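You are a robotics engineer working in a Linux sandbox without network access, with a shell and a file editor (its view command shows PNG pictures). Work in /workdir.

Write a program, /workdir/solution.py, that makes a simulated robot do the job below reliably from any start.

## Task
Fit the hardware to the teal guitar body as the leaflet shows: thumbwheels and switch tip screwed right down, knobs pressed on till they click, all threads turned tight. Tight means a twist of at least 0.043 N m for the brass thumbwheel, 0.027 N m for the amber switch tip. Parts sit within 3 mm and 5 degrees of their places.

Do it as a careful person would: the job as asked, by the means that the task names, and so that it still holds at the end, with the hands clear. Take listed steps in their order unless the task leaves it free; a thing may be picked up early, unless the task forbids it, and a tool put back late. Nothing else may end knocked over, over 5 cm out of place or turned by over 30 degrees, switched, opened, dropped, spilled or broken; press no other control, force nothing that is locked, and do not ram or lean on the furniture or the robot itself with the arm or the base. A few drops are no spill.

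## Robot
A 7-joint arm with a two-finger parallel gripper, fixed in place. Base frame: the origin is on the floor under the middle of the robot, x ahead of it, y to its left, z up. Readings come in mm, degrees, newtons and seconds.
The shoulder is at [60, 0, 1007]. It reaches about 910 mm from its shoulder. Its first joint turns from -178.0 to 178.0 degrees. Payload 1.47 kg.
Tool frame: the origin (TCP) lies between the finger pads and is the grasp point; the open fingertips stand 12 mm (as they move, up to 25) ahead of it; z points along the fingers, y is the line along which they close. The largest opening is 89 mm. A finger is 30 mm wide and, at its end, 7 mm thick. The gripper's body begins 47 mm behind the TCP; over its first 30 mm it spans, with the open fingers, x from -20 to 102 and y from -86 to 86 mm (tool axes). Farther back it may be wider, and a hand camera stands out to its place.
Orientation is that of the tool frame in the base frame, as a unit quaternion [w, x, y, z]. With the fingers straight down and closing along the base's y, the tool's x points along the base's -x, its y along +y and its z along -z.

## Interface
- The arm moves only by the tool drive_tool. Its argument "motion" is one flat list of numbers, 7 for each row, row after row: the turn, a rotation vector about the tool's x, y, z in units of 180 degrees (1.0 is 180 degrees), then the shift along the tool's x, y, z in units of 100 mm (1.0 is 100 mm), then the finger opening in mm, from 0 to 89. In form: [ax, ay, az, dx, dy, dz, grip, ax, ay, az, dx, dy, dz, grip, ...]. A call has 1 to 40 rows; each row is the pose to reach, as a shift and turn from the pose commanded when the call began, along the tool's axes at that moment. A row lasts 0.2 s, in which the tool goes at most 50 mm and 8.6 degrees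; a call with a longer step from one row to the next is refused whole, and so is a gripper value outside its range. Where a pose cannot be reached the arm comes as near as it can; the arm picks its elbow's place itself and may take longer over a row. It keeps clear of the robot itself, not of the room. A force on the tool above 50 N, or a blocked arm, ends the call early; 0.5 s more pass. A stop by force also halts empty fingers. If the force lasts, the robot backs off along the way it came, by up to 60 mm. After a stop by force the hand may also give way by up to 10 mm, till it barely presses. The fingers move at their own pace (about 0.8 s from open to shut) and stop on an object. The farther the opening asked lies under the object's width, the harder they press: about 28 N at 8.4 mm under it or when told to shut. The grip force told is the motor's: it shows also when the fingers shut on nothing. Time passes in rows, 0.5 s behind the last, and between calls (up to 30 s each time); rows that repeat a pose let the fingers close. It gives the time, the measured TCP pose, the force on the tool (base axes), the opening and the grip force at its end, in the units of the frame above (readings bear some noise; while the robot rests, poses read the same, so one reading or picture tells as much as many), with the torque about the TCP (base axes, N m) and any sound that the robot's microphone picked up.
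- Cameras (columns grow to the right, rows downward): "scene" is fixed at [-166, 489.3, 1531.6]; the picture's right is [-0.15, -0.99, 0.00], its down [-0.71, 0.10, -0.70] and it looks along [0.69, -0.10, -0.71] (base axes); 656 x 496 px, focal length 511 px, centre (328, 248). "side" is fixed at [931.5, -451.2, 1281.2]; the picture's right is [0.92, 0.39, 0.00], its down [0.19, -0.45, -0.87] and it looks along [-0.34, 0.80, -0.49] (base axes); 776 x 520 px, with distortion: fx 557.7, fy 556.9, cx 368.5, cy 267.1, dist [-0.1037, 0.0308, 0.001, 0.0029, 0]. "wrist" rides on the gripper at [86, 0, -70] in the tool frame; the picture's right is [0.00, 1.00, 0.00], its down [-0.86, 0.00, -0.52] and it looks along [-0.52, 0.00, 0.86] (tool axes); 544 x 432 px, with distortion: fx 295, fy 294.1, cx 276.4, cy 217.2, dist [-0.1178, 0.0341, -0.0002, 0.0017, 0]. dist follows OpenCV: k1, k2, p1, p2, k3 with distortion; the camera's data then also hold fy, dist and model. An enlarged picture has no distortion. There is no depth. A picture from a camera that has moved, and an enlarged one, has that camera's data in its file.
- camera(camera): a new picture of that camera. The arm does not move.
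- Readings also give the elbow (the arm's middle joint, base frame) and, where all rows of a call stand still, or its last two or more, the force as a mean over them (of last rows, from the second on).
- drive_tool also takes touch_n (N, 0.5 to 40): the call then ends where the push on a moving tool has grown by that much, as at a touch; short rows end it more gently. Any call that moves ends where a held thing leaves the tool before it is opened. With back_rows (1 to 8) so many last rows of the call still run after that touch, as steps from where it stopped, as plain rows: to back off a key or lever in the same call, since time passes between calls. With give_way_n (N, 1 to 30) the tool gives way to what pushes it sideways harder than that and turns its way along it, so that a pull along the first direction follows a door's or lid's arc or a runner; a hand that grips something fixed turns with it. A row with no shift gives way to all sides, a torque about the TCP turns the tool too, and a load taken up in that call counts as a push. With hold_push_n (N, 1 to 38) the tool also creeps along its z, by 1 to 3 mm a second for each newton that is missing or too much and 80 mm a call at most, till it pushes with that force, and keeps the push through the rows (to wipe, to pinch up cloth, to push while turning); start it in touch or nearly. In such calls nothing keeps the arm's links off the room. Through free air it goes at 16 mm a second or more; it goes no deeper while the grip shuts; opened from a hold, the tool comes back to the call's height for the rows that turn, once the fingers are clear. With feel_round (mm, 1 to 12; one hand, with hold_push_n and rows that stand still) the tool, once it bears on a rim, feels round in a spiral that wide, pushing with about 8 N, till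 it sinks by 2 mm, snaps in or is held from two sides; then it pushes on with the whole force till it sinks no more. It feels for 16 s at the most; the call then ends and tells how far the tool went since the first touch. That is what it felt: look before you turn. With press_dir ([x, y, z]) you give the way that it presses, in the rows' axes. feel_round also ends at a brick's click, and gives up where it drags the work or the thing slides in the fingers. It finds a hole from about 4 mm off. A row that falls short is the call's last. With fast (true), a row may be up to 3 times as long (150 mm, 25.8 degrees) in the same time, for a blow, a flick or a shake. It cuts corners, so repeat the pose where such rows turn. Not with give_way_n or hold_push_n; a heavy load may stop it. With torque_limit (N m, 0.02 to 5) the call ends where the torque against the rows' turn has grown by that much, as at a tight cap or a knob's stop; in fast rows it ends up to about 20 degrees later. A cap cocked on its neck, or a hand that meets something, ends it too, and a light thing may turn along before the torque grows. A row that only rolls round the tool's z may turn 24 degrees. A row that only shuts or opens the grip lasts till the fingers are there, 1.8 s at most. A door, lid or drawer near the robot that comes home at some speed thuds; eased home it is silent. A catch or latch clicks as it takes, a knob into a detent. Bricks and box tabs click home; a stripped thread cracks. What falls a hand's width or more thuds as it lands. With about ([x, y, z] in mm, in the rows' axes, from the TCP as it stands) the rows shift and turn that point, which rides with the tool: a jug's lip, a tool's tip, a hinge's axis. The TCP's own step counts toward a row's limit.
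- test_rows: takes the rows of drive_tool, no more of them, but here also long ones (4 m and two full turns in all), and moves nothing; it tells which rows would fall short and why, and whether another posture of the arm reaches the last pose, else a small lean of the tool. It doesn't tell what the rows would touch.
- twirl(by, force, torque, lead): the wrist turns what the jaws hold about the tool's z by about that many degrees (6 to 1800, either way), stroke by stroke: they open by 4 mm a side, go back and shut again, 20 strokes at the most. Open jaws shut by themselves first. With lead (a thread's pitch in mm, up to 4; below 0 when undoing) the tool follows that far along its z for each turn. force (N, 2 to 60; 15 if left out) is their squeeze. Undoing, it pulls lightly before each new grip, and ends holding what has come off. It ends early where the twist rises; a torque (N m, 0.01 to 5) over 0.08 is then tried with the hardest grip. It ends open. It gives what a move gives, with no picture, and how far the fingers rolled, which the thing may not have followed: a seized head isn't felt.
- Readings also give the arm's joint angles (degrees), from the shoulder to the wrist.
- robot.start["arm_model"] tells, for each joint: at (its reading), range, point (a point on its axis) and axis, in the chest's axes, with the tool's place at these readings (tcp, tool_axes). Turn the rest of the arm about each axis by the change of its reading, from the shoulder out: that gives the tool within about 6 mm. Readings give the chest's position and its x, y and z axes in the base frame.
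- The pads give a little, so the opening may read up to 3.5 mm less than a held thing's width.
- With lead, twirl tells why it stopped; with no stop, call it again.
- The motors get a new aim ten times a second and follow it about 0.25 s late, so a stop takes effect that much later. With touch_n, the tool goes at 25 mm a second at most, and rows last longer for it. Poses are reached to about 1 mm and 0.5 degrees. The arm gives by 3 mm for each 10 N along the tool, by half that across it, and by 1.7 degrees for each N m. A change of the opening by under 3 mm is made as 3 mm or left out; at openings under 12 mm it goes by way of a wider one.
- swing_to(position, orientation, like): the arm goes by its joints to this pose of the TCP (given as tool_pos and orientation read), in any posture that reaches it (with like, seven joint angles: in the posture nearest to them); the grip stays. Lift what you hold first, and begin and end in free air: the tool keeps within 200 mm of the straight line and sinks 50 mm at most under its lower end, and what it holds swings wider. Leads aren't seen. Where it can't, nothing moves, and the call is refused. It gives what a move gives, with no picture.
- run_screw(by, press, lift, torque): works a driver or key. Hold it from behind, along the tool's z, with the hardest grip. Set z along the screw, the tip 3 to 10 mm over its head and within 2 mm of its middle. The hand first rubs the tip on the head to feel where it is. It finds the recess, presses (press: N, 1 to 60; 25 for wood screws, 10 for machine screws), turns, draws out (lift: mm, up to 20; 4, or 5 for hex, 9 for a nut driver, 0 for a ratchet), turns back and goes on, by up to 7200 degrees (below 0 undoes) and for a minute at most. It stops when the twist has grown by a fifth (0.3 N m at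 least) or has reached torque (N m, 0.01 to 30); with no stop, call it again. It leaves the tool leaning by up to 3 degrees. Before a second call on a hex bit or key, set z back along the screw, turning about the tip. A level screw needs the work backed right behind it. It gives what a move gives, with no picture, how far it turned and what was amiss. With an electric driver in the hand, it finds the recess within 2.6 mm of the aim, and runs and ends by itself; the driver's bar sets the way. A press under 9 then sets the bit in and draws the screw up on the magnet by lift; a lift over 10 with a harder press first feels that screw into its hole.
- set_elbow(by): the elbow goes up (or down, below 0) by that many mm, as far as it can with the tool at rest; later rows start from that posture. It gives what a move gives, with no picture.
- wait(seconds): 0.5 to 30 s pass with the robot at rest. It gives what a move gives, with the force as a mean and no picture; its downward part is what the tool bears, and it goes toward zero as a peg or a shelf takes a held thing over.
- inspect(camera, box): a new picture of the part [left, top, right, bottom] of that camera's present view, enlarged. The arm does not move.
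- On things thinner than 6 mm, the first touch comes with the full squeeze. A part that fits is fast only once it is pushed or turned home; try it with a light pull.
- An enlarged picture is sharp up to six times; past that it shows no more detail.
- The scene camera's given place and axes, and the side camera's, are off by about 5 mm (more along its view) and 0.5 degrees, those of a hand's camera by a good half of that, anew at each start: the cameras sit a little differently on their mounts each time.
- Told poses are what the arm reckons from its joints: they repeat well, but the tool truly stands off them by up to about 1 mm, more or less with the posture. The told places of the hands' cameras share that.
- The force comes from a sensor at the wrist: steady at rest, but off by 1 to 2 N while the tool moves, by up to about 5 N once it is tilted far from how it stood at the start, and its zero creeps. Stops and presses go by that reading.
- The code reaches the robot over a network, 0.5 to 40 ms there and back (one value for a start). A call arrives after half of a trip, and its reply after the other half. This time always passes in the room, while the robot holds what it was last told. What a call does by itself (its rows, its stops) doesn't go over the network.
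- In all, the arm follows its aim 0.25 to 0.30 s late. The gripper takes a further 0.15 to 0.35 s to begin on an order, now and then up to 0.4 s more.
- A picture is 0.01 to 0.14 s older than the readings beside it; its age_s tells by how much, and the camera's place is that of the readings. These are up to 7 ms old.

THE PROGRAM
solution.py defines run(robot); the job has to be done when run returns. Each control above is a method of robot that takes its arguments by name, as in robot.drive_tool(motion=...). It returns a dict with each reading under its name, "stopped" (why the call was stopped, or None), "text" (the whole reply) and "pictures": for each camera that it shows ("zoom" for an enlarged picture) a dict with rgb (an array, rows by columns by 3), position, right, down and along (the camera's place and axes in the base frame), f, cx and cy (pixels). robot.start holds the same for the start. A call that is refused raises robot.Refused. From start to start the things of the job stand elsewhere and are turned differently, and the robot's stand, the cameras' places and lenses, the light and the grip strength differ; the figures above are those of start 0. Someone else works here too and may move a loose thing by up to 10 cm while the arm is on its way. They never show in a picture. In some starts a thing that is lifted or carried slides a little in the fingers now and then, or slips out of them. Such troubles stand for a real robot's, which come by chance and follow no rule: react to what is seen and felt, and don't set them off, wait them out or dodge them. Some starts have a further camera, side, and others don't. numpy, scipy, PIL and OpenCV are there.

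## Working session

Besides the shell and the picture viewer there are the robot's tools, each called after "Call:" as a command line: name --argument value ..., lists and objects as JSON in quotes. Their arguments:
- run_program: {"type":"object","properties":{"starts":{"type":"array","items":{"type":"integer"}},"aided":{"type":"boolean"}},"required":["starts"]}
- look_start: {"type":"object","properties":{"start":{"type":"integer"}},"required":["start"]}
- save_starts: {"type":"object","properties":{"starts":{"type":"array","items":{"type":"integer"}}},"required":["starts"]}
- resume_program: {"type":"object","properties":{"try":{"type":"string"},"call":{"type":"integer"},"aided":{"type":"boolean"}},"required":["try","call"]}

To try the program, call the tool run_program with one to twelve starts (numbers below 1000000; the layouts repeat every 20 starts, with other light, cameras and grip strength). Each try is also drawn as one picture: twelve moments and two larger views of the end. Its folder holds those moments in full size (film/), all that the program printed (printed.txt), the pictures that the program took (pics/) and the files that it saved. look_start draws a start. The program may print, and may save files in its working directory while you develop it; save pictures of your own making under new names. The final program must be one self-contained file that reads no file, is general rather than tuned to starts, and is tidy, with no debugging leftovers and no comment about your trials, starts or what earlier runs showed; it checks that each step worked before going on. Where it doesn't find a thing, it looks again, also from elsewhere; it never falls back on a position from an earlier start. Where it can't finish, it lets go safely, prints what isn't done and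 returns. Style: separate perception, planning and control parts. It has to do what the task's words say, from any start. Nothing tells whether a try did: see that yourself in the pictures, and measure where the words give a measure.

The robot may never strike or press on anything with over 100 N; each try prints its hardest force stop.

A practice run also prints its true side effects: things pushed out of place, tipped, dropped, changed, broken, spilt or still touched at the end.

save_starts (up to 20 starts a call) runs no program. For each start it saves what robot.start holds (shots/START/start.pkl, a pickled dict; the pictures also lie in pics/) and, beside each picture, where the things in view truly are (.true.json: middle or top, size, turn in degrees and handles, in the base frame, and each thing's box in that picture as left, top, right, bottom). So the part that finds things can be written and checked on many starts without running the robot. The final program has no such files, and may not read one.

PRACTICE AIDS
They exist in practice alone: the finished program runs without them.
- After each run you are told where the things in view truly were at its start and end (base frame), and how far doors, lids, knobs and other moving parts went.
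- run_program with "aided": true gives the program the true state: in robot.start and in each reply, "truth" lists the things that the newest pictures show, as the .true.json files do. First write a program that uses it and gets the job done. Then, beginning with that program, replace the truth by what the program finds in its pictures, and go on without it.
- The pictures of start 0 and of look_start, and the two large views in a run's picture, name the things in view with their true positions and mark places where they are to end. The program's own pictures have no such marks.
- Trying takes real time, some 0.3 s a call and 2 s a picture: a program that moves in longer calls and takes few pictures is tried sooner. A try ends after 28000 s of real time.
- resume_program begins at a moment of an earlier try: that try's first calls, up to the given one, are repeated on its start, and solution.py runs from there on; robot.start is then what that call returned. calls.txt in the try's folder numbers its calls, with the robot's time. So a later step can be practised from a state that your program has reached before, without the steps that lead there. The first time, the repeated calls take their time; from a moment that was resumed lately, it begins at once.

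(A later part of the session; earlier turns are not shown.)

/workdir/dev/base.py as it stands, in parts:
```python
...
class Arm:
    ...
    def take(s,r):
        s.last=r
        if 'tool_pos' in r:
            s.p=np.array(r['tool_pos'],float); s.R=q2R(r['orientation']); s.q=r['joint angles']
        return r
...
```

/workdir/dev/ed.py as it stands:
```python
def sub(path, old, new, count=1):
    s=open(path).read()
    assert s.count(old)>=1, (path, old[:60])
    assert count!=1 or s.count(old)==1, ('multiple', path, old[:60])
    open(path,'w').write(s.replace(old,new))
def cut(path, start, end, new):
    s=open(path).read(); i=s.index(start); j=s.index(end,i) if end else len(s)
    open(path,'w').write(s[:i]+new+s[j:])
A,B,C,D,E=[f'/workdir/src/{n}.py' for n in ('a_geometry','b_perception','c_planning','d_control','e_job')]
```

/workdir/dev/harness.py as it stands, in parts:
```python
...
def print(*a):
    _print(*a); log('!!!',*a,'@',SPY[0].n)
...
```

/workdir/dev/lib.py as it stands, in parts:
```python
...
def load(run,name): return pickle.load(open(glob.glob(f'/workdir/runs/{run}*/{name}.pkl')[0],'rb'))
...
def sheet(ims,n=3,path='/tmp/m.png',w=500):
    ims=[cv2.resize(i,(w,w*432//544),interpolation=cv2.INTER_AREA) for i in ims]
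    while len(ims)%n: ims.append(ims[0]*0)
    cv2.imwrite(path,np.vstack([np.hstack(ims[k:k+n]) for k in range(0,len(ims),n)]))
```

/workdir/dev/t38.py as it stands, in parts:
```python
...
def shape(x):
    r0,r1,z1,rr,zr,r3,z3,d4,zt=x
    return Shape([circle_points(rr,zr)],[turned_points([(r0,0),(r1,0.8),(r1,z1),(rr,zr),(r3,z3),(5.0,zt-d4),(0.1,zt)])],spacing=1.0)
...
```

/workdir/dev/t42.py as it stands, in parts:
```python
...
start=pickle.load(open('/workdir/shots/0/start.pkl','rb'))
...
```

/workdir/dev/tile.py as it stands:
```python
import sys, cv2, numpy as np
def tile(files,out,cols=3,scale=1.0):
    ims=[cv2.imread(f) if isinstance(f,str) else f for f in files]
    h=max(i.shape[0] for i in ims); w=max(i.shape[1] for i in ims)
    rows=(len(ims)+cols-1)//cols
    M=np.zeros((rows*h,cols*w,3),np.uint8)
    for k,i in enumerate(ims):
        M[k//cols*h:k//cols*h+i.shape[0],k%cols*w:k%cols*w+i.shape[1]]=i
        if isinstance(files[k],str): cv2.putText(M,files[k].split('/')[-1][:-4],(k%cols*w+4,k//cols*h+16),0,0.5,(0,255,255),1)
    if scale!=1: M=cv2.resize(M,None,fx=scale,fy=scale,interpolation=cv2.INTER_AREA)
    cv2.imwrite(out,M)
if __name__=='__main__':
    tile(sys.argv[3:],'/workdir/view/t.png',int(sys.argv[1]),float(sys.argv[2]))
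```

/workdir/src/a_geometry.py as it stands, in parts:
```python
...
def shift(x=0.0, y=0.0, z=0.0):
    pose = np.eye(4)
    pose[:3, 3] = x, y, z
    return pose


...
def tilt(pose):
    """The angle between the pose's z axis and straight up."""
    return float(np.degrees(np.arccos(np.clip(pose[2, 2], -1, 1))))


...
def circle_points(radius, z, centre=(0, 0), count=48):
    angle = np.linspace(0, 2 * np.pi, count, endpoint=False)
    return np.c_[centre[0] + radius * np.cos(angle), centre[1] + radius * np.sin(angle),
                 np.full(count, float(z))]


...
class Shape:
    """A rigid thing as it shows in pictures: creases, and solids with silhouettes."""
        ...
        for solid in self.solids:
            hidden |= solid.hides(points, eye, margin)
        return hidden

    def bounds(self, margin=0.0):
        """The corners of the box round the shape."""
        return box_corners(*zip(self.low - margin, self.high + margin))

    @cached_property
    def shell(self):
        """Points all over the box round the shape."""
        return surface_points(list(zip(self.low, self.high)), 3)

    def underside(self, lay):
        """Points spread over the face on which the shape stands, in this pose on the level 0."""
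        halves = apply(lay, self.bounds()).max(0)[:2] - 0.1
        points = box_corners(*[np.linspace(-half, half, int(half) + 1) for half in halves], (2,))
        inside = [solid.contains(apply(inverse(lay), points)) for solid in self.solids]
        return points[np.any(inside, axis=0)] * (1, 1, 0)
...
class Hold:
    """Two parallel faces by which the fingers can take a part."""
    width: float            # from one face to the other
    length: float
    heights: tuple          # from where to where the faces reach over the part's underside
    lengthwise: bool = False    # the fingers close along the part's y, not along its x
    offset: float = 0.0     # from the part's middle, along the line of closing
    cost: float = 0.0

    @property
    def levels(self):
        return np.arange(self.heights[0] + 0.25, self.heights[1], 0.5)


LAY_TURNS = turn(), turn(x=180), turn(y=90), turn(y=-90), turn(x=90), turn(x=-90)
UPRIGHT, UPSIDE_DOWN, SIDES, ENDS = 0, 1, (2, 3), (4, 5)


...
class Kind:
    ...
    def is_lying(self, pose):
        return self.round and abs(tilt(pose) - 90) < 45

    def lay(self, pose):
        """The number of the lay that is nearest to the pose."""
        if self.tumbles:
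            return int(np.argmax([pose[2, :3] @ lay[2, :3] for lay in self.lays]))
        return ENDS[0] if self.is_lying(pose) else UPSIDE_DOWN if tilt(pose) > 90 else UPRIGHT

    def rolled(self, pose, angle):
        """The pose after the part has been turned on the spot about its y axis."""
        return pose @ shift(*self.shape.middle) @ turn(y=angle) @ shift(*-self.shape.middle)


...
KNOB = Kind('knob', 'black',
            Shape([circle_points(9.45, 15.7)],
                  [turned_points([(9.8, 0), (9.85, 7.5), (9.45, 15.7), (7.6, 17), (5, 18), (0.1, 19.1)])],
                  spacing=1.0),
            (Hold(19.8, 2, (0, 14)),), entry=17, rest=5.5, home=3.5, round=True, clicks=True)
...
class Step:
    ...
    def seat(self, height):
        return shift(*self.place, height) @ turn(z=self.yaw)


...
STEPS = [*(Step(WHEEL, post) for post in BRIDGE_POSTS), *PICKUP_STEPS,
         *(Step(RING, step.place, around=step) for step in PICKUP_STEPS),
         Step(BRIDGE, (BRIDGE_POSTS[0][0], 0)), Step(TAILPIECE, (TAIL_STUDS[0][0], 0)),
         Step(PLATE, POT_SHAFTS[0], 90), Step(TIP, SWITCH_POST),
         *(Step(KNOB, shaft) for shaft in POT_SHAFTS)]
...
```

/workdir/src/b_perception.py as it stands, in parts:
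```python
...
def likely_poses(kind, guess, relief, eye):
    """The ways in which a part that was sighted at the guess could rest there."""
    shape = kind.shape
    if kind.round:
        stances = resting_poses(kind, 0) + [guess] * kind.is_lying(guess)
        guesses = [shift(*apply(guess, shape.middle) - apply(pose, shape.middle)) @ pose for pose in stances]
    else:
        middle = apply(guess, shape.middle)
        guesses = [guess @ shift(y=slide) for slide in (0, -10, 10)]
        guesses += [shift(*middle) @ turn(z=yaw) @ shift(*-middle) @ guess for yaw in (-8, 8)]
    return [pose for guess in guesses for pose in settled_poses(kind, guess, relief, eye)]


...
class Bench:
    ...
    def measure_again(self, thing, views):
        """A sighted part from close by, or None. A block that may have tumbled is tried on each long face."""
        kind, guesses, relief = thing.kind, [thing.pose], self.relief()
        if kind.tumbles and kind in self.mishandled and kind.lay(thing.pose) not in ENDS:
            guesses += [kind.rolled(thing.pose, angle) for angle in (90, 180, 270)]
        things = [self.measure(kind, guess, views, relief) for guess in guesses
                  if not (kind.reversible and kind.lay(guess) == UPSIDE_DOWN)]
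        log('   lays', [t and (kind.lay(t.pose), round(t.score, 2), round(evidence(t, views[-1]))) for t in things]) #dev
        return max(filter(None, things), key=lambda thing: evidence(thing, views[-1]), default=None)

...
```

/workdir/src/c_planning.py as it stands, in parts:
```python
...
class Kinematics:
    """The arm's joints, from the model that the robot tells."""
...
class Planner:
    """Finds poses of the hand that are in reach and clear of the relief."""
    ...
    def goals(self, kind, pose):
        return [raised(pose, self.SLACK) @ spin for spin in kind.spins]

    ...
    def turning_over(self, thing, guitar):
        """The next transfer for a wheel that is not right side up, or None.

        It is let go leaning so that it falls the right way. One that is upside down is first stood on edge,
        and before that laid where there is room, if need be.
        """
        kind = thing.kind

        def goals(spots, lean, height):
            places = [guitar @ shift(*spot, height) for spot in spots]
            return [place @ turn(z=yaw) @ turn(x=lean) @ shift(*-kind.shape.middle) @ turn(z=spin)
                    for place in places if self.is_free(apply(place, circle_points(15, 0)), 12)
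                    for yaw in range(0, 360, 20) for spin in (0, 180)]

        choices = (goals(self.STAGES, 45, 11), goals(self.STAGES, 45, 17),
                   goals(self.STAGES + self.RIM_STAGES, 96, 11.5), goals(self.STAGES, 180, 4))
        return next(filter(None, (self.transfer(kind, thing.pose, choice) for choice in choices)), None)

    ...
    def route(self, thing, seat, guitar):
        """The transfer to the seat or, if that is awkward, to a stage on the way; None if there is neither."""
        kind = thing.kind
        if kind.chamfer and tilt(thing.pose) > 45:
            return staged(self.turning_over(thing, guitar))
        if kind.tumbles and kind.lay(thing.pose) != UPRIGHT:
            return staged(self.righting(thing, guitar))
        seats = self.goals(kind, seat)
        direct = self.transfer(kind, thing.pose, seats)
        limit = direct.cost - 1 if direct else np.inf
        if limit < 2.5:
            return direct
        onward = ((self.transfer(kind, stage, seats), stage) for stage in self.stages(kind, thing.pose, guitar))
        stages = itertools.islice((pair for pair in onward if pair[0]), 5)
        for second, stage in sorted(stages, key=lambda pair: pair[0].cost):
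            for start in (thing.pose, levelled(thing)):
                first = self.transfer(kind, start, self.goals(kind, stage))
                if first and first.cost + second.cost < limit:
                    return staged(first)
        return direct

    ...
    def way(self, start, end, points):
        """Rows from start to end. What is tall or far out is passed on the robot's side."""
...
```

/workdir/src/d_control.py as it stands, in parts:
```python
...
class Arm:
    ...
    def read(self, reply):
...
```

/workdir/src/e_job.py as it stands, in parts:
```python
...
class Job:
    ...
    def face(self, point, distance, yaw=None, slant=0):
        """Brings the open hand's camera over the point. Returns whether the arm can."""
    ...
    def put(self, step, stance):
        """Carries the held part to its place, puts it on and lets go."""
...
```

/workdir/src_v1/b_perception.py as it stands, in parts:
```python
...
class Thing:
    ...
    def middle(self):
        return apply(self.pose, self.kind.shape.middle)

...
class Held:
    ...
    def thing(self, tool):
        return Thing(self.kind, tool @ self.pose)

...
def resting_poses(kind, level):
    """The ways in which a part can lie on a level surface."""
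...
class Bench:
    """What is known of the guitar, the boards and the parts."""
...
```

```bash
cd /workdir && for s in 100 101 102 103 104 105 106 107; do echo -n "$s: "; grep "\[T\]" runs/037_start$s/log.txt | grep -o "^ *\[T\] [0-9]*\|knob [-0-9,]* y[-0-9]* t1[5-9][0-9]" | awk '/\[T\]/{n=$2} /knob/{if(!a)a=n; b=n; x=$0} END{print a,b,x}'; done; dev/L 037_start102 55 100 190 | grep -v "seek"
```

```text
100:   
101:   
102: 244 401 knob 314,541,792 y39 t171
103:   
104: 149 314 knob 299,2,807 y-152 t180
105:   
106:   
107:   
[55] drive 3r g0.0 t143.4 p[199.9,550.9,798.0] F[-3.4,2.7,1.7] T0.0 w0.0/22.7
[56] drive 5r g0.0 t145.0 p[202.8,549.5,846.4] F[-0.2,0.0,0.0] T0.0 w0.0/22.6
[57] drive 16r g0.0 t148.8 p[303.5,435.7,873.5] F[0.1,0.6,0.0] T-0.01 w0.0/23.0
guitar [342.32 387.38 782. -0. 0. -42.81] 0.87
!!! Trying again: the fingers cannot get at the switch tip. @ 59

===== switch tip (-30, -105)
[60] drive 3r g0.0 t150.1 p[303.6,435.8,873.4] F[-0.5,0.1,-0.1] T-0.02 w0.0/22.5
[61] drive 5r g0.0 t151.7 p[302.9,436.2,923.4] F[-0.2,-0.2,-0.4] T-0.01 w0.0/22.8
[62] drive 9r g89.0 t155.1 p[249.0,409.4,916.9] F[0.7,-0.5,-0.4] T0.06 w88.7/0.0
round [303.5 435.7 761. ] ring(377.4,-26.1,-30.2 t0 s0.92) ring(284.7,-68.1,-30.3 t0 s0.81) pickub(264.0,29.8,-20.9 t0 s0.83) plate(-331.3,-64.3,-24.7 t0 s0.85) bridg(-325.8,81.3,-27.0 t0 s0
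[64] drive 8r g89.0 t157.4 p[156.3,526.2,862.4] F[0.4,0.0,-0.1] T0.0 w88.7/0.0
lays [(4, 0.81, 40)]
examine tip(-224.9,29.3,-35.8 t90 s0.93) tip(-225.4,29.9,-35.9 t90 s0.81)
plan STAGED w12 f-5.5 c2.3 o17/24 p-0/-0 r69/-117 at [197.45 562.51 767.81]
[67] drive 11r g17.0 t165.9 p[197.2,562.6,817.5] F[-0.3,0.2,0.0] T0.0 w17.3/0.0
lays [(4, np.float64(0.92), 43)]
measured tip(-225.3,30.1,-36.0 t91 s0.92)
plan STAGED w12 f-5.5 c2.4 o17/24 p-1/-0 r69/-117 at [197.8 562.6 767.79]
[69] drive 4r g17.0 t172.0 p[197.8,562.8,818.0] F[-0.2,0.0,-0.2] T-0.01 w17.3/0.1
[70] drive 14r g17.0 touch_n=4 t175.4 p[197.6,562.6,767.4] F[0.3,-0.2,-0.4] T0.0 w17.3/0.1
[71] drive 3r g6.4 t176.9 p[197.6,562.7,767.5] F[0.1,-0.1,-0.3] T0.0 w12.2/16.4
  T 72 tip 197,563,753 y-81 t89
[72] drive 4r g6.4 t178.3 p[197.1,562.5,774.5] F[-0.1,0.2,-0.4] T-0.01 w12.2/17.0
  T 73 tip 198,562,763 y-81 t89
[73] drive 5r g6.4 t179.9 p[197.6,562.4,784.1] F[0.1,0.0,-0.7] T-0.01 w12.2/17.7
INJECT switch tip 20 23
  T 74 tip 287,562,788 y-111 t90
[74] drive 23r g26.4 t185.1 p[292.3,549.3,820.5] F[-0.3,0.1,-0.2] T-0.01 w26.5/0.0
!!! Trying again: inj. @ 74

===== switch tip (-30, -105)
[75] drive 3r g26.4 t186.2 p[292.4,549.3,820.9] F[-0.3,0.3,-0.4] T0.0 w26.5/0.0
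[76] drive 5r g26.4 t187.8 p[292.7,549.3,871.5] F[-0.1,0.4,-0.3] T0.0 w26.5/0.0
[77] drive 18r g89.0 t192.8 p[302.4,573.2,927.2] F[-0.1,-0.3,-0.7] T-0.02 w88.7/0.0
round [292.3 549.3 761. ] ring(377.4,-26.1,-30.2 t0 s0.92) ring(284.7,-68.1,-30.3 t0 s0.81) pickub(264.0,29.8,-20.9 t0 s0.83) plate(-331.3,-64.3,-24.7 t0 s0.85) bridg(-325.8,81.3,-27.0 t0 s0
[79] drive 4r g89.0 t195.1 p[291.2,571.5,916.7] F[0.3,0.2,-0.3] T-0.01 w88.7/0.1
lays [(4, 0.96, 49)]
examine tip(-159.0,89.5,6.2 t90 s0.91) tip(-159.2,89.2,6.2 t90 s0.96)
plan w12 f-8.5 c2.3 o24/24 p60/-30 r90/-2 at [275.73 565.01 808.92]
[82] drive 17r g24.0 t200.8 p[280.3,567.1,878.0] F[0.2,-0.8,0.0] T0.09 w24.1/0.0 ["out of reach, approached as far as the arm can: row 11 (row 11: the arm would meet the robot's body; short 
!!! Trying again: the arm did not get where it was sent. @ 82

===== switch tip (-30, -105)
[83] drive 3r g24.0 t201.9 p[280.5,566.9,878.0] F[0.2,-0.8,-0.1] T0.08 w24.1/0.1
[84] drive 5r g24.0 t203.5 p[280.7,567.5,928.2] F[0.3,-0.3,-0.9] T0.04 w24.1/0.0
[85] drive 3r g89.0 t205.3 p[281.3,567.2,967.7] F[0.2,-0.7,-0.4] T0.07 w88.7/0.0
[86] drive 6r g89.0 t207.0 p[223.1,419.6,1039.9] F[0.3,-0.3,-0.8] T0.03 w88.7/0.0
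[87] swing t210.9 p[307.9,339.0,1039.6] F[0.3,0.1,0.2] T0.0 w88.7/0.1
[88] drive 12r g89.0 t213.9 p[299.9,483.6,904.1] F[0.4,0.7,0.2] T0.0 w88.7/0.0
round [280.3 567.1 761. ] ring(377.4,-26.1,-30.2 t0 s0.92) ring(284.7,-68.1,-30.3 t0 s0.81) pickub(264.0,29.8,-20.9 t0 s0.83) plate(-331.3,-64.3,-24.7 t0 s0.85) bridg(-325.8,81.3,-27.0 t0 s0
[90] drive 4r g89.0 t215.4 p[302.1,489.6,893.4] F[0.6,0.5,0.4] T0.02 w88.7/0.0
lays [(4, 0.9, 50)]
examine tip(-159.2,89.2,6.2 t90 s0.96) tip(-159.1,89.4,6.2 t90 s0.90)
plan w12 f-8.5 c2.3 o24/24 p60/-30 r90/-2 at [276.07 565.03 808.99]
[93] drive 34r g24.0 t226.4 p[249.4,502.1,858.4] F[0.5,-0.8,-0.8] T0.08 w24.1/0.0 ['out of reach, approached as far as the arm can: row 30 (row 30: joint 6 at its end (1 is at the shoulder);
!!! Trying again: the arm did not get where it was sent. @ 93

===== switch tip (-30, -105)
[94] drive 3r g24.0 t227.6 p[250.3,502.4,858.4] F[0.8,-0.9,-0.8] T0.08 w24.1/0.1
[95] drive 5r g24.0 t229.1 p[250.3,502.4,908.7] F[0.5,-1.0,-0.8] T0.11 w24.1/0.0
[96] drive 3r g89.0 t231.0 p[250.4,500.5,948.6] F[0.5,-0.7,-0.7] T0.07 w88.7/0.0
[97] drive 5r g89.0 t232.2 p[233.2,457.2,998.0] F[0.2,-0.3,-0.4] T0.04 w88.7/0.0 ["out of reach, approached as far as the arm can: row 3 (row 3: the arm would meet the robot's body; short by
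[98] swing t236.1 p[307.1,339.9,1040.0] F[-0.1,0.4,-0.2] T-0.02 w88.7/0.0
[99] drive 10r g89.0 t238.7 p[294.3,532.3,919.0] F[0.0,0.2,-0.7] T0.0 w88.7/0.1
round [249.4 502.1 761. ] ring(377.4,-26.1,-30.2 t0 s0.92) ring(284.7,-68.1,-30.3 t0 s0.81) pickub(264.0,29.8,-20.9 t0 s0.83) plate(-331.3,-64.3,-24.7 t0 s0.85) bridg(-325.8,81.3,-27.0 t0 s0
```

```bash
cd /workdir && grep -n "stopped in row" runs/037_start102/log.txt | grep -v "touch'" | cut -c1-330; grep "^   \[82\]\|^   \[93\]\|^   \[97\]" runs/037_start102/log.txt | cut -c60-520; dev/L 037_start102 238 325 150 -q | grep -v seek | head -120
```

```text
378:   [163] drive 15r g6.4 hold_push_n=3 torque_limit=0.05 t360.3 p[248.8,330.1,819.3] F[-0.2,2.1,-0.6] T-0.01 w12.2/16.9 q[61,-2,-1,147,0,35,7] ['stopped in row 10: the torque grew by the amount asked']
432:   [190] drive 15r g6.4 hold_push_n=3 torque_limit=0.05 t420.4 p[248.9,330.3,817.4] F[-0.5,0.7,-0.2] T-0.05 w12.2/17.3 q[40,-2,20,147,1,35,-74] ['stopped in row 4: the torque grew by the amount asked']
666:   [280] drive 3r g13.8 hold_push_n=8 feel_round=4 t606.7 p[201.9,365.4,824.6] F[-0.4,-0.3,0.2] T-0.02 w18.4/18.4 q[91,-1,-23,145,-1,35,9] ['the tool went since the first touch: [-7.6, -2.8, -3.1]', 'stops so far: 1, the hardest at 50 N', 'stopped in row 3: the force on the tool passed its limit at 50 N (the readings are fro
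729:   [309] drive 3r g13.8 hold_push_n=8 feel_round=4 t665.8 p[207.3,349.8,811.0] F[-0.4,0.0,-0.7] T-0.02 w18.0/18.4 q[84,-3,-17,151,-4,27,10] ['the tool went since the first touch: [3.8, -10.2, -14.9]', 'stops so far: 1, the hardest at 50 N', 'stopped in row 3: it sank and bears again, or is held from two sides']
822:   [350] drive 3r g13.8 hold_push_n=8 feel_round=4 t730.8 p[214.0,349.6,808.5] F[-0.7,-0.2,-0.4] T-0.02 w19.7/16.0 q[21,1,45,146,-2,35,5] ['the tool went since the first touch: [-4.1, -7.7, -18.2]', 'stops so far: 1, the hardest at 50 N', 'stopped in row 3: it sank and bears again, or is held from two sides']
0.8,0.0] T0.09 w24.1/0.0 q[-61,-35,134,108,-32,37,99] ["out of reach, approached as far as the arm can: row 11 (row 11: the arm would meet the robot's body; short by 2.0 mm and 3.0 degrees)"]
0.8,-0.8] T0.08 w24.1/0.0 q[92,82,-8,28,132,-95,-64] ['out of reach, approached as far as the arm can: row 30 (row 30: joint 6 at its end (1 is at the shoulder); short by 29.0 mm and 1.0 degrees)']
.3,-0.4] T0.04 w88.7/0.0 q[111,55,-39,63,153,-85,-72] ["out of reach, approached as far as the arm can: row 3 (row 3: the arm would meet the robot's body; short by 7.0 mm and 0.0 degrees)"]
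  T 242 knob 203,353,798 y-38 t87
  T 243 knob 203,353,807 y-38 t87
INJECT knob 1 4
  T 244 knob 236,409,792 y-27 t171
!!! Trying again: inj. @ 244

===== knob (-80, -105)
round [247.8 443.4 760.98] ring(377.3,-27.3,-30.1 t0 s0.92) ring(284.4,-68.8,-30.3 t0 s0.81) pickub(264.1,29.2,-20.9 t0 s0.83) plate(-331.6,-62.6,-24.
lays [(0, 0.61, 17)]
examine knob(-91.9,-59.4,9.8 t90 s0.75) knob(-92.0,-58.8,9.6 t0 s0.61)
plan w20 f4.5 c0.5 o32/32 p0/-0 r7/5 at [234.63 406.03 811.48]
lays [(0, np.float64(0.72), 33)]
measured knob(-92.9,-56.9,12.6 t7 s0.72)
plan w20 f1.5 c0.8 o32/32 p5/-0 r-24/5 at [236.36 406.49 811.45]
  T 256 knob 235,409,792 y-25 t173
  T 257 knob 236,409,798 y-25 t173
  T 258 knob 237,409,807 y-25 t173
  T 259 knob 207,354,820 y-52 t179
held [ 0.24 -0.36 0.31 -1.04 0.02 -0. ] 0.74 [ 0.18 0.1 0.86 -1.23 0.1 -0. ] 0.74
track [ 0.34 -0.84 -0. 0. -0. -0.05] 0.89
seat [-0. 0.01 -0.01 0. -0. 0. ] 0.84
  T 262 knob 213,365,809 y-52 t178
  T 264 knob 212,363,809 y-52 t178
[264] drive 9r g13.8 touch_n=5 t564.8 p[212.1,362.9,828.4] F[-0.6,-0.1,0.7] T-0.01 w18.4/18.5 ['stopped in row 3: touch']
[266] drive 9r g13.8 touch_n=5 t566.8 p[212.2,363.2,828.4] F[-0.6,0.1,-0.4] T-0.02 w18.4/18.0 ['stopped in row 3: touch']
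left 14.79 slack 1.1
  T 268 knob 208,371,806 y-52 t179
[268] drive 3r g13.8 hold_push_n=8 feel_round=4 t585.0 p[208.4,370.9,826.1] F[-5.5,0.5,5.9] T-0.05 w18.4/18.1 ['the tool went since the first touch: [
[270] drive 9r g13.8 touch_n=5 t587.2 p[208.6,370.6,826.3] F[-2.8,2.3,0.7] T-0.03 w18.4/18.3 ['stopped in row 3: touch']
  T 271 knob 210,370,807 y-52 t179
[272] drive 8r g13.8 touch_n=5 t589.3 p[210.4,369.5,827.2] F[-1.2,0.8,0.7] T-0.02 w18.4/18.1 ['stopped in row 3: touch']
left after feel 13.59
  T 276 knob 211,368,808 y-52 t179
[276] drive 8r g13.8 touch_n=5 t594.6 p[210.2,368.2,827.5] F[-1.1,-0.4,1.1] T-0.02 w18.4/18.2 ['stopped in row 2: touch']
[278] drive 9r g13.8 touch_n=5 t596.7 p[209.8,368.1,827.5] F[-0.5,0.0,-0.7] T-0.02 w18.4/17.8 ['stopped in row 3: touch']
left after push 13.89
  T 280 knob 202,365,805 y-53 t178 | tip 251,328,799 y-144 t0
[280] drive 3r g13.8 hold_push_n=8 feel_round=4 t606.7 p[201.9,365.4,824.6] F[-0.4,-0.3,0.2] T-0.02 w18.4/18.4 ['the tool went since the first touch: 
  T 281 knob 202,365,807 y-53 t178
[281] drive 3r g13.8 t607.9 p[202.1,365.2,826.5] F[-0.4,0.1,-1.0] T-0.02 w18.4/18.1 ['stops so far: 1, the hardest at 50 N']
[282] drive 8r g13.8 touch_n=5 t609.1 p[202.2,365.4,824.4] F[-0.9,-0.2,-0.3] T-0.02 w18.4/18.7 ['stops so far: 1, the hardest at 50 N', 'stopped in ro
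[283] wait t610.1 p[202.3,365.4,824.4] F[-0.6,-0.2,-0.6] T-0.02 w18.4/18.3 ['stops so far: 1, the hardest at 50 N']
[284] drive 7r g13.8 touch_n=5 t611.1 p[202.2,365.6,824.4] F[-0.8,-0.1,0.3] T-0.01 w18.4/17.8 ['stops so far: 1, the hardest at 50 N', 'stopped in row
[285] wait t612.1 p[202.3,365.6,824.4] F[-0.7,0.0,-0.3] T-0.02 w18.4/17.8 ['stops so far: 1, the hardest at 50 N']
left after feel 10.79
  T 286 knob 202,366,812 y-53 t178
[286] drive 4r g13.8 t613.5 p[202.3,365.4,831.1] F[-0.5,-0.2,-1.1] T-0.01 w18.4/18.2 ['stops so far: 1, the hardest at 50 N']
  T 287 knob 202,365,821 y-53 t178
[287] drive 5r g13.8 t615.0 p[202.0,365.4,840.2] F[-0.5,-0.1,-1.1] T-0.02 w18.4/18.3 ['stops so far: 1, the hardest at 50 N']
  T 288 knob 207,352,821 y-52 t179
[288] drive 4r g13.8 t616.4 p[206.8,352.1,840.2] F[-0.3,-0.1,-0.8] T-0.02 w18.4/17.6 ['stops so far: 1, the hardest at 50 N']
held [ 0.42 -0.29 0.3 -2.51 0.01 -0. ] 0.78 [ 0.29 0.05 0.82 -3.36 -0.07 0. ] 0.88
track [ 1.95 0.18 -0.02 0. -0. 0.33] 0.93
seat [-0.02 0.01 -0.01 0. -0. 0.01] 0.87
  T 291 knob 214,361,809 y-52 t178
[291] drive 4r g13.8 t618.0 p[213.8,359.8,827.9] F[-0.5,0.2,1.4] T-0.03 w18.4/18.3 ['stops so far: 1, the hardest at 50 N']
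[292] drive 3r g13.8 t619.1 p[213.0,360.4,828.1] F[0.1,-1.4,2.8] T-0.03 w18.4/18.0 ['stops so far: 1, the hardest at 50 N']
[293] drive 9r g13.8 touch_n=5 t620.2 p[213.0,359.9,828.1] F[-0.7,-0.7,0.7] T-0.03 w18.4/18.1 ['stops so far: 1, the hardest at 50 N', 'stopped in row
[294] wait t621.2 p[213.1,360.4,828.1] F[-0.7,-0.2,-0.5] T-0.03 w18.4/18.5 ['stops so far: 1, the hardest at 50 N']
[295] drive 9r g13.8 touch_n=5 t622.3 p[213.1,360.6,828.1] F[-0.7,-0.2,0.2] T-0.03 w18.4/18.0 ['stops so far: 1, the hardest at 50 N', 'stopped in row
[296] wait t623.3 p[212.9,360.4,828.1] F[-0.5,-0.1,-0.7] T-0.03 w18.4/18.3 ['stops so far: 1, the hardest at 50 N']
left 15.35 slack 1.1
  T 297 knob 205,365,807 y-52 t178
[297] drive 3r g13.8 hold_push_n=8 feel_round=4 t634.7 p[204.0,363.6,826.1] F[-1.7,1.2,5.6] T-0.02 w18.4/18.0 ['the tool went since the first touch: [
[298] drive 3r g13.8 t635.9 p[204.0,363.6,826.1] F[-1.3,2.0,3.3] T-0.01 w18.4/17.9 ['stops so far: 1, the hardest at 50 N']
[299] drive 9r g13.8 touch_n=5 t637.0 p[203.9,362.6,826.1] F[-1.7,-0.1,0.9] T-0.03 w18.4/18.4 ['stops so far: 1, the hardest at 50 N', 'stopped in row
[300] wait t638.0 p[204.0,362.7,826.2] F[-1.2,-0.2,-0.7] T-0.03 w18.4/17.9 ['stops so far: 1, the hardest at 50 N']
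[301] drive 8r g13.8 touch_n=5 t639.2 p[204.3,362.7,826.4] F[-0.4,-0.2,-1.0] T-0.03 w18.4/18.5 ['stops so far: 1, the hardest at 50 N', 'stopped in ro
[302] wait t640.2 p[204.2,362.8,826.3] F[-0.3,0.0,-0.8] T-0.02 w18.4/18.3 ['stops so far: 1, the hardest at 50 N']
left after feel 13.55
[303] drive 8r g13.8 hold_push_n=8 give_way_n=1 t642.3 p[203.7,362.5,826.0] F[-0.7,-0.8,8.4] T-0.04 w18.4/18.6 ['stops so far: 1, the hardest at 50 N'
  T 304 knob 204,363,806 y-52 t178
[304] drive 3r g13.8 t643.5 p[203.6,362.0,825.8] F[-0.3,0.5,3.7] T-0.02 w18.4/18.6 ['stops so far: 1, the hardest at 50 N']
[305] drive 8r g13.8 touch_n=5 t644.5 p[203.4,361.0,825.9] F[-0.5,0.3,-0.8] T-0.02 w18.4/17.8 ['stops so far: 1, the hardest at 50 N', 'stopped in row
  T 306 knob 204,361,806 y-52 t178
[306] wait t645.5 p[203.3,360.1,826.0] F[-0.7,-0.5,-0.3] T-0.02 w18.4/18.1 ['stops so far: 1, the hardest at 50 N']
[307] drive 8r g13.8 touch_n=5 t646.5 p[203.4,360.2,826.1] F[-0.6,-0.1,-0.6] T-0.02 w18.4/18.2 ['stops so far: 1, the hardest at 50 N', 'stopped in ro
[308] wait t647.5 p[203.4,360.2,826.1] F[-0.6,0.0,-0.9] T-0.02 w18.4/18.3 ['stops so far: 1, the hardest at 50 N']
left after push 13.35
  T 309 body 359,375,773 y-42 t0 | knob 208,351,792 y-52 t177 | tip 257,326,799 y-144 t0
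[309] drive 3r g13.8 hold_push_n=8 feel_round=4 t665.8 p[207.3,349.8,811.0] F[-0.4,0.0,-0.7] T-0.02 w18.0/18.4 ['the tool went since the first touch: 
[310] drive 3r g13.8 t666.9 p[207.4,350.0,812.1] F[-0.6,-0.3,-0.8] T-0.03 w18.0/17.5 ['stops so far: 1, the hardest at 50 N']
[311] drive 2r g13.8 touch_n=5 t667.9 p[207.4,350.2,811.3] F[-1.3,-1.6,2.8] T-0.04 w18.0/18.8 ['stops so far: 1, the hardest at 50 N']
[312] wait t668.9 p[207.4,350.2,811.3] F[-1.2,-1.4,2.2] T-0.03 w18.0/18.7 ['stops so far: 1, the hardest at 50 N']
left after feel -1.44
[313] drive 3r g32.0 t670.5 p[207.4,350.0,810.1] F[-1.0,0.0,-0.4] T-0.03 w31.6/0.0 ['stops so far: 1, the hardest at 50 N']
[314] drive 5r g32.0 t672.0 p[206.4,350.2,860.2] F[-0.6,-0.1,-0.6] T-0.02 w31.6/0.0 ['stops so far: 1, the hardest at 50 N']
track [ 5.02 2.46 0. -0. 0. 0.36] 0.79
check [-0.09 -0.12 8.37 0.01 -0. 0. ] 0.06
[316] drive 7r g32.0 t674.1 p[310.8,431.5,871.3] F[-1.0,-0.3,-1.1] T-0.03 w31.6/0.0 ['stops so far: 1, the hardest at 50 N']
guitar [348.44 383.88 781.93 -0. 0. -41.66] 0.83
[319] drive 7r g89.0 t677.0 p[217.2,353.5,868.8] F[-0.6,0.2,-0.7] T-0.03 w88.7/0.0 ['stops so far: 1, the hardest at 50 N']
track [ 0.06 -0.07 0.02 -0. 0. 0.04] 0.93
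check [-0.12 -0.16 8.12 0.02 -0.01 0. ] 0.04
!!! Trying again: the knob does not sit in its place. @ 320

===== knob (-80, -105)
[321] drive 3r g32.0 t678.9 p[217.2,353.6,868.8] F[-0.6,0.1,-0.7] T-0.03 w32.3/0.0 ['stops so far: 1, the hardest at 50 N']
[322] drive 5r g32.0 t680.5 p[217.2,353.1,918.4] F[-1.2,0.2,-1.1] T-0.06 w32.3/0.0 ['stops so far: 1, the hardest at 50 N']
[323] drive 11r g89.0 t684.1 p[230.2,303.1,845.5] F[0.2,-0.1,-0.4] T-0.06 w88.7/0.2 ['stops so far: 1, the hardest at 50 N']
track [ 0.08 0.27 -0.04 0. -0. 0.03] 0.78
check [-0.01 -0.16 -6.76 0.03 -0. 0. ] 0.04
[325] set_e by=300 t686.8 p[230.1,303.3,845.9] F[0.0,-0.1,-0.2] T-0.08 w88.7/0.1 ['out of reach, approached as far as the arm can: row 1', 'stops so f
```

```bash
cd /workdir && ls runs/037_start102 | grep "^o02[4-6]\|^o03[23]" | tr '\n' ' '; echo; ls runs/037_start104 | grep "^o01[4-9]\|^o02[01]" | tr '\n' ' '; python3 - <<'EOF'
exec(open('/workdir/dev/lib.py').read())
fs=sorted(glob.glob('runs/037_start102/o02[45]*examine*')+glob.glob('runs/037_start102/o025*take1*')+glob.glob('runs/037_start102/o0260*held*')+glob.glob('runs/037_start102/o033*examine*'))
fs+=sorted(glob.glob('runs/037_start104/o015*examine*')+glob.glob('runs/037_start104/o015*take1*')+glob.glob('runs/037_start104/o020*examine*')+glob.glob('runs/037_start100/o01[0-9]*examine*')[:2])
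print(fs)
sheet([cv2.imread(f) for f in fs][:12],4,w=340)
EOF
```

```text
o0250_examine0.jpg o0253_take0.jpg o0253_take1.jpg o0260_held0.jpg o0261_track0.jpg o0320_check0.jpg o0320_track0.jpg o0324_check0.jpg o0324_track0.jpg o0329_examine0.jpg o0332_take0.jpg o0332_take1.jpg o0339_held0.jpg 
o0140_examine0.jpg o0143_take0.jpg o0143_take1.jpg o0153_check0.jpg o0153_track0.jpg o0157_examine0.jpg o0160_take0.jpg o0160_take1.jpg o0167_held0.jpg o0168_track0.jpg o0192_check0.jpg o0192_track0.jpg o0194_check0.jpg o0194_track0.jpg o0198_check0.jpg o0198_track0.jpg o0202_examine0.jpg o0207_check0.jpg o0207_track0.jpg o0211_examine0.jpg o0213_examine0.jpg o0216_examine0.jpg o0219_take0.jpg o0219_take1.jpg ['runs/037_start102/o0250_examine0.jpg', 'runs/037_start102/o0253_take1.jpg', 'runs/037_start102/o0260_held0.jpg', 'runs/037_start100/o0143_examine0.jpg', 'runs/037_start100/o0160_examine0.jpg', 'runs/037_start104/o0157_examine0.jpg', 'runs/037_start104/o0202_examine0.jpg']
```

View /tmp/m.png

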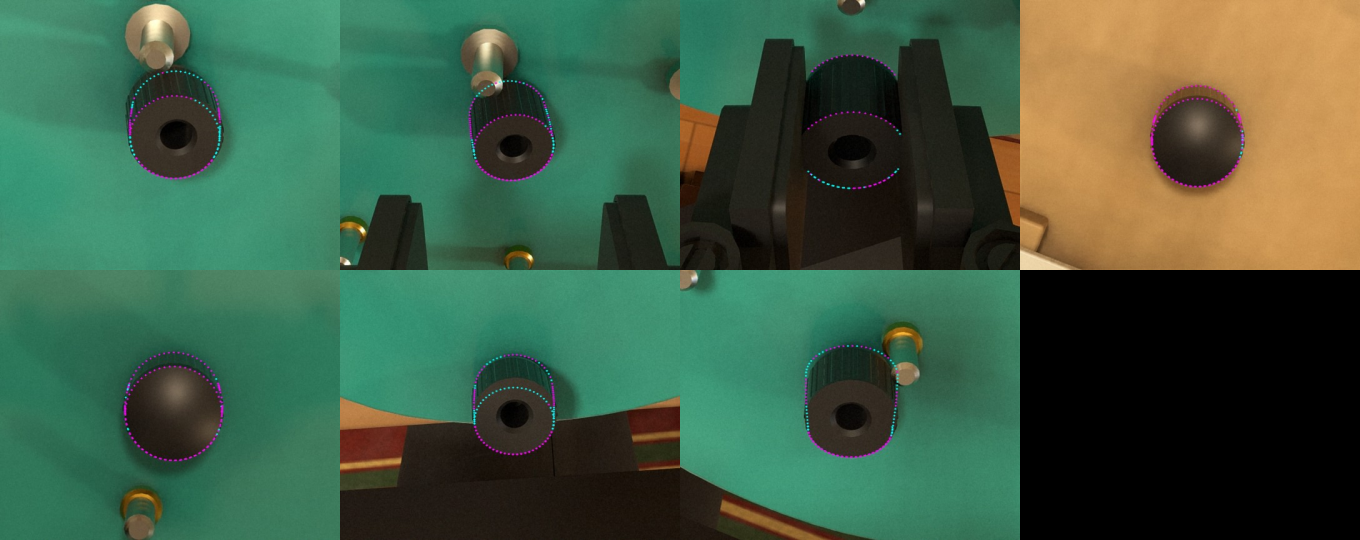

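```bash
cd /workdir && cat dev/r.py; cat dev/cases.txt; python3 - <<'EOF'
import cv2,numpy as np
a=cv2.imread('/workdir/runs/037_start102/o0253_take1.jpg'); b=cv2.imread('/workdir/runs/037_start104/o0202_examine0.jpg')
im=np.hstack([a[100:330,160:390],b[100:330,160:390]]); im=(255*(im/255.)**0.6).astype(np.uint8)
cv2.imwrite('/tmp/m.png',cv2.resize(im,None,fx=2.6,fy=2.6,interpolation=cv2.INTER_CUBIC))
EOF
```

```text
# ---------------- resume after a drop: dev/cases.txt lists try, call, state, steps
def run(robot):
    cases=[]
    for l in open('/workdir/dev/cases.txt'):
        name,call,k,steps=l.split(); t=[float(x.split()[1]) for x in open(f'/workdir/runs/{name}/calls.txt') if x.split()[0]==call][0]
        cases.append((abs(t-robot.start['time']),name,int(k),eval(steps)))
    _,name,k,steps=min(cases); log('CASE',name)
    j=resume(robot,f'/workdir/runs/{name}/state{k}.pkl',[]); arm=j.arm; SPY[0].n=0
    arm.aim=arm.pose; arm.grip=j.hand.clear=min(89,arm.opening)
    b=j.bench; gone=min((t for t in b.loose if t.kind is STEPS[steps[0]].kind),key=lambda t:-t.score,default=None)
    if gone and name not in('024_start54','024_start61'): b.loose.remove(gone); b.obstacles+=b.rack_of(gone)
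    try:
        j.recover(STEPS[steps[0]])
        for s in steps: j.do(STEPS[s])
        j.withdraw()
    except Exception: print(traceback.format_exc())
024_start59 95 1 [1]
024_start54 91 1 [1]
024_start56 29 0 [0,1]
024_start55 52 0 [0,1]
024_start61 594 11 [11]
031_start73 254 7 [7]
```

View /tmp/m.png

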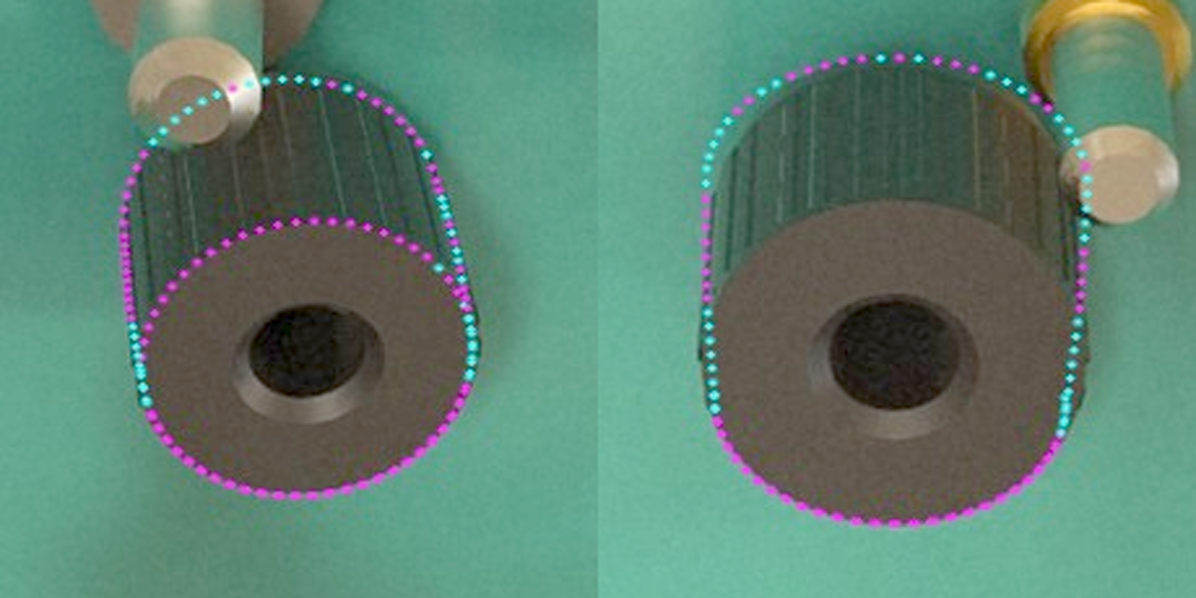

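```bash
cd /workdir && cp -r src src_v4 && cat > /tmp/e.py <<'EOF'
exec(open('/workdir/dev/ed.py').read())
sub(A,'''            Shape([circle_points(9.45, 15.7)],
''','''            Shape([circle_points(r, z) for r, z in ((9.45, 15.7), (9.45, 0), (4.25, 0), (3.3, 0))],
''')
sub(A,'''    @cached_property
    def lays(self):
''','''    @property
    def rollovers(self):
        """The angles about its y axis by which it may lie otherwise than its outline suggests."""
        return (90, 180, 270) if self.tumbles else (180,) if self.clicks else ()

    @cached_property
    def lays(self):
''')
sub(B,'''        """A sighted part from close by, or None. A block that may have tumbled is tried on each long face."""
        kind, guesses, relief = thing.kind, [thing.pose], self.relief()
        if kind.tumbles and kind in self.mishandled and kind.lay(thing.pose) not in ENDS:
            guesses += [kind.rolled(thing.pose, angle) for angle in (90, 180, 270)]
''','''        """A sighted part from close by, or None. One that may have tumbled is tried each way up."""
        kind, guesses, relief = thing.kind, [thing.pose], self.relief()
        if kind in self.mishandled and kind.lay(thing.pose) not in ENDS:
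            guesses += [kind.rolled(thing.pose, angle) for angle in kind.rollovers]
''')
sub(B,'''        stances = resting_poses(kind, 0) + [guess] * kind.is_lying(guess)
''','''        stances = resting_poses(kind, 0) + [guess] * (kind.lay(guess) != UPRIGHT)
''')
sub(C,'''        """The next transfer for a wheel that is not right side up, or None.

        It is let go leaning so that it falls the right way. One that is upside down is first stood on edge,
        and before that laid where there is room, if need be.
        """
''','''        """The next transfer for a wheel that is not right side up, or a knob that is upside down; or None.

        A wheel is let go leaning so that it falls the right way. What is upside down is first laid on its side,
        and before that put where there is room, if need be.
        """
''')
sub(C,'''        choices = (goals(self.STAGES, 45, 11), goals(self.STAGES, 45, 17),
                   goals(self.STAGES + self.RIM_STAGES, 96, 11.5), goals(self.STAGES, 180, 4))
''','''        choices = [] if kind.rolls else [goals(self.STAGES, 45, 11), goals(self.STAGES, 45, 17)]
        choices += [goals(self.STAGES + self.RIM_STAGES * (not kind.rolls), 96, 11.5),
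                    goals(self.STAGES, 180, kind.shape.middle[2] + self.SLACK)]
''')
sub(C,'''        if kind.chamfer and tilt(thing.pose) > 45:
''','''        if kind.round and tilt(thing.pose) > (135 if kind.rolls else 45):
''')
EOF
python3 /tmp/e.py; cat > dev/t53.py <<'EOF'
from lib import *
kin=Kinematics(pickle.load(open('/workdir/shots/0/start.pkl','rb')))
for s in map(int,sys.argv[1:]):
    G,boards,L=pickle.load(open(f'/tmp/bench{s}.pkl','rb')); b=Bench(G); b.boards=boards
    for st in STEPS[:10]: b.fitted[st]=st.seat(st.kind.home)
    out=[]
    for spot in ((-150,-60,0),(-100,-140,0),(-300,-20,-34),(-215,-40,-42),(-150,30,0)):
        t=Thing(KNOB,G@shift(*spot)@KNOB.lays[1]); t0=time.time()
        r=Planner(kin,b.relief()).route(t,G@STEPS[10].seat(5.5),G)
        out.append('NONE' if not r else f"c{r.cost:.1f} t{tilt(r.put.part):.0f} p{180-tilt(r.take.tool):.0f}/{180-tilt(r.put.tool):.0f} {time.time()-t0:.0f}s")
    print(s,out,flush=True)
EOF
cd dev; python3 t53.py 20 24 27 30
```

```text
20 ['c5.1 t96 p55/29 6s', 'c5.4 t96 p55/29 6s', 'c5.1 t96 p55/29 6s', 'c10.6 t96 p0/84 2s', 'c5.0 t96 p55/29 6s']
24 ['c5.2 t96 p55/29 7s', 'c5.3 t96 p55/29 7s', 'c5.2 t96 p55/29 6s', 'c5.5 t96 p30/54 2s', 'c5.1 t96 p55/29 6s']
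27 ['c5.1 t96 p55/29 7s', 'c5.3 t96 p55/29 6s', 'c5.0 t96 p55/29 6s', 'c10.6 t96 p0/84 2s', 'c5.0 t96 p55/29 6s']
30 ['c5.1 t96 p55/29 6s', 'c5.2 t96 p55/29 6s', 'c5.0 t96 p55/29 5s', 'c5.1 t96 p55/29 2s', 'c5.1 t96 p55/29 5s']
```

```bash
cd /workdir && ls && cat dev/mk.sh && cat dev/cases.txt && cat dev/final.sh && diff -r src src_v4; wc -l src/*.py
```

```text
__pycache__
dev
pics
runs
shots
solution.py
src
src_v1
src_v2
src_v3
src_v4
start0
view
#!/bin/bash
# usage: mk.sh dev files...   builds a development solution.py
cd /workdir; cat src/[a-z]_*.py dev/harness.py $(for f in "$@"; do echo dev/$f.py; done) > solution.py; python3 -m py_compile solution.py
024_start59 95 1 [1]
024_start54 91 1 [1]
024_start56 29 0 [0,1]
024_start55 52 0 [0,1]
024_start61 594 11 [11]
031_start73 254 7 [7]
#!/bin/bash
cd /workdir; cat src/[a-z]_*.py | grep -v '#dev$' > solution.py; python3 -m py_compile solution.py
grep -n 'log(\|show(\|traceback\|#dev' solution.py | grep -v 'shows(' ; awk 'length>120{print FILENAME": "FNR": "length}' solution.py; wc -l solution.py
diff -r src/a_geometry.py src_v4/a_geometry.py
366,370d365
<     @property
<     def rollovers(self):
<         """The angles about its y axis by which it may lie otherwise than its outline suggests."""
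<         return (90, 180, 270) if self.tumbles else (180,) if self.clicks else ()
< 
426c421
<             Shape([circle_points(r, z) for r, z in ((9.45, 15.7), (9.45, 0), (4.25, 0), (3.3, 0))],
---
>             Shape([circle_points(9.45, 15.7)],
diff -r src/b_perception.py src_v4/b_perception.py
495c495
<         stances = resting_poses(kind, 0) + [guess] * (kind.lay(guess) != UPRIGHT)
---
>         stances = resting_poses(kind, 0) + [guess] * kind.is_lying(guess)
667c667
<         """A sighted part from close by, or None. One that may have tumbled is tried each way up."""
---
>         """A sighted part from close by, or None. A block that may have tumbled is tried on each long face."""
669,670c669,670
<         if kind in self.mishandled and kind.lay(thing.pose) not in ENDS:
<             guesses += [kind.rolled(thing.pose, angle) for angle in kind.rollovers]
---
>         if kind.tumbles and kind in self.mishandled and kind.lay(thing.pose) not in ENDS:
>             guesses += [kind.rolled(thing.pose, angle) for angle in (90, 180, 270)]
diff -r src/c_planning.py src_v4/c_planning.py
342c342
<         """The next transfer for a wheel that is not right side up, or a knob that is upside down; or None.
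---
>         """The next transfer for a wheel that is not right side up, or None.
344,345c344,345
<         A wheel is let go leaning so that it falls the right way. What is upside down is first laid on its side,
<         and before that put where there is room, if need be.
---
>         It is let go leaning so that it falls the right way. One that is upside down is first stood on edge,
>         and before that laid where there is room, if need be.
355,357c355,356
<         choices = [] if kind.rolls else [goals(self.STAGES, 45, 11), goals(self.STAGES, 45, 17)]
<         choices += [goals(self.STAGES + self.RIM_STAGES * (not kind.rolls), 96, 11.5),
<                     goals(self.STAGES, 180, kind.shape.middle[2] + self.SLACK)]
---
>         choices = (goals(self.STAGES, 45, 11), goals(self.STAGES, 45, 17),
>                    goals(self.STAGES + self.RIM_STAGES, 96, 11.5), goals(self.STAGES, 180, 4))
383c382
<         if kind.round and tilt(thing.pose) > (135 if kind.rolls else 45):
---
>         if kind.chamfer and tilt(thing.pose) > 45:
   527 src/a_geometry.py
   815 src/b_perception.py
   454 src/c_planning.py
   347 src/d_control.py
   428 src/e_job.py
  2571 total
```

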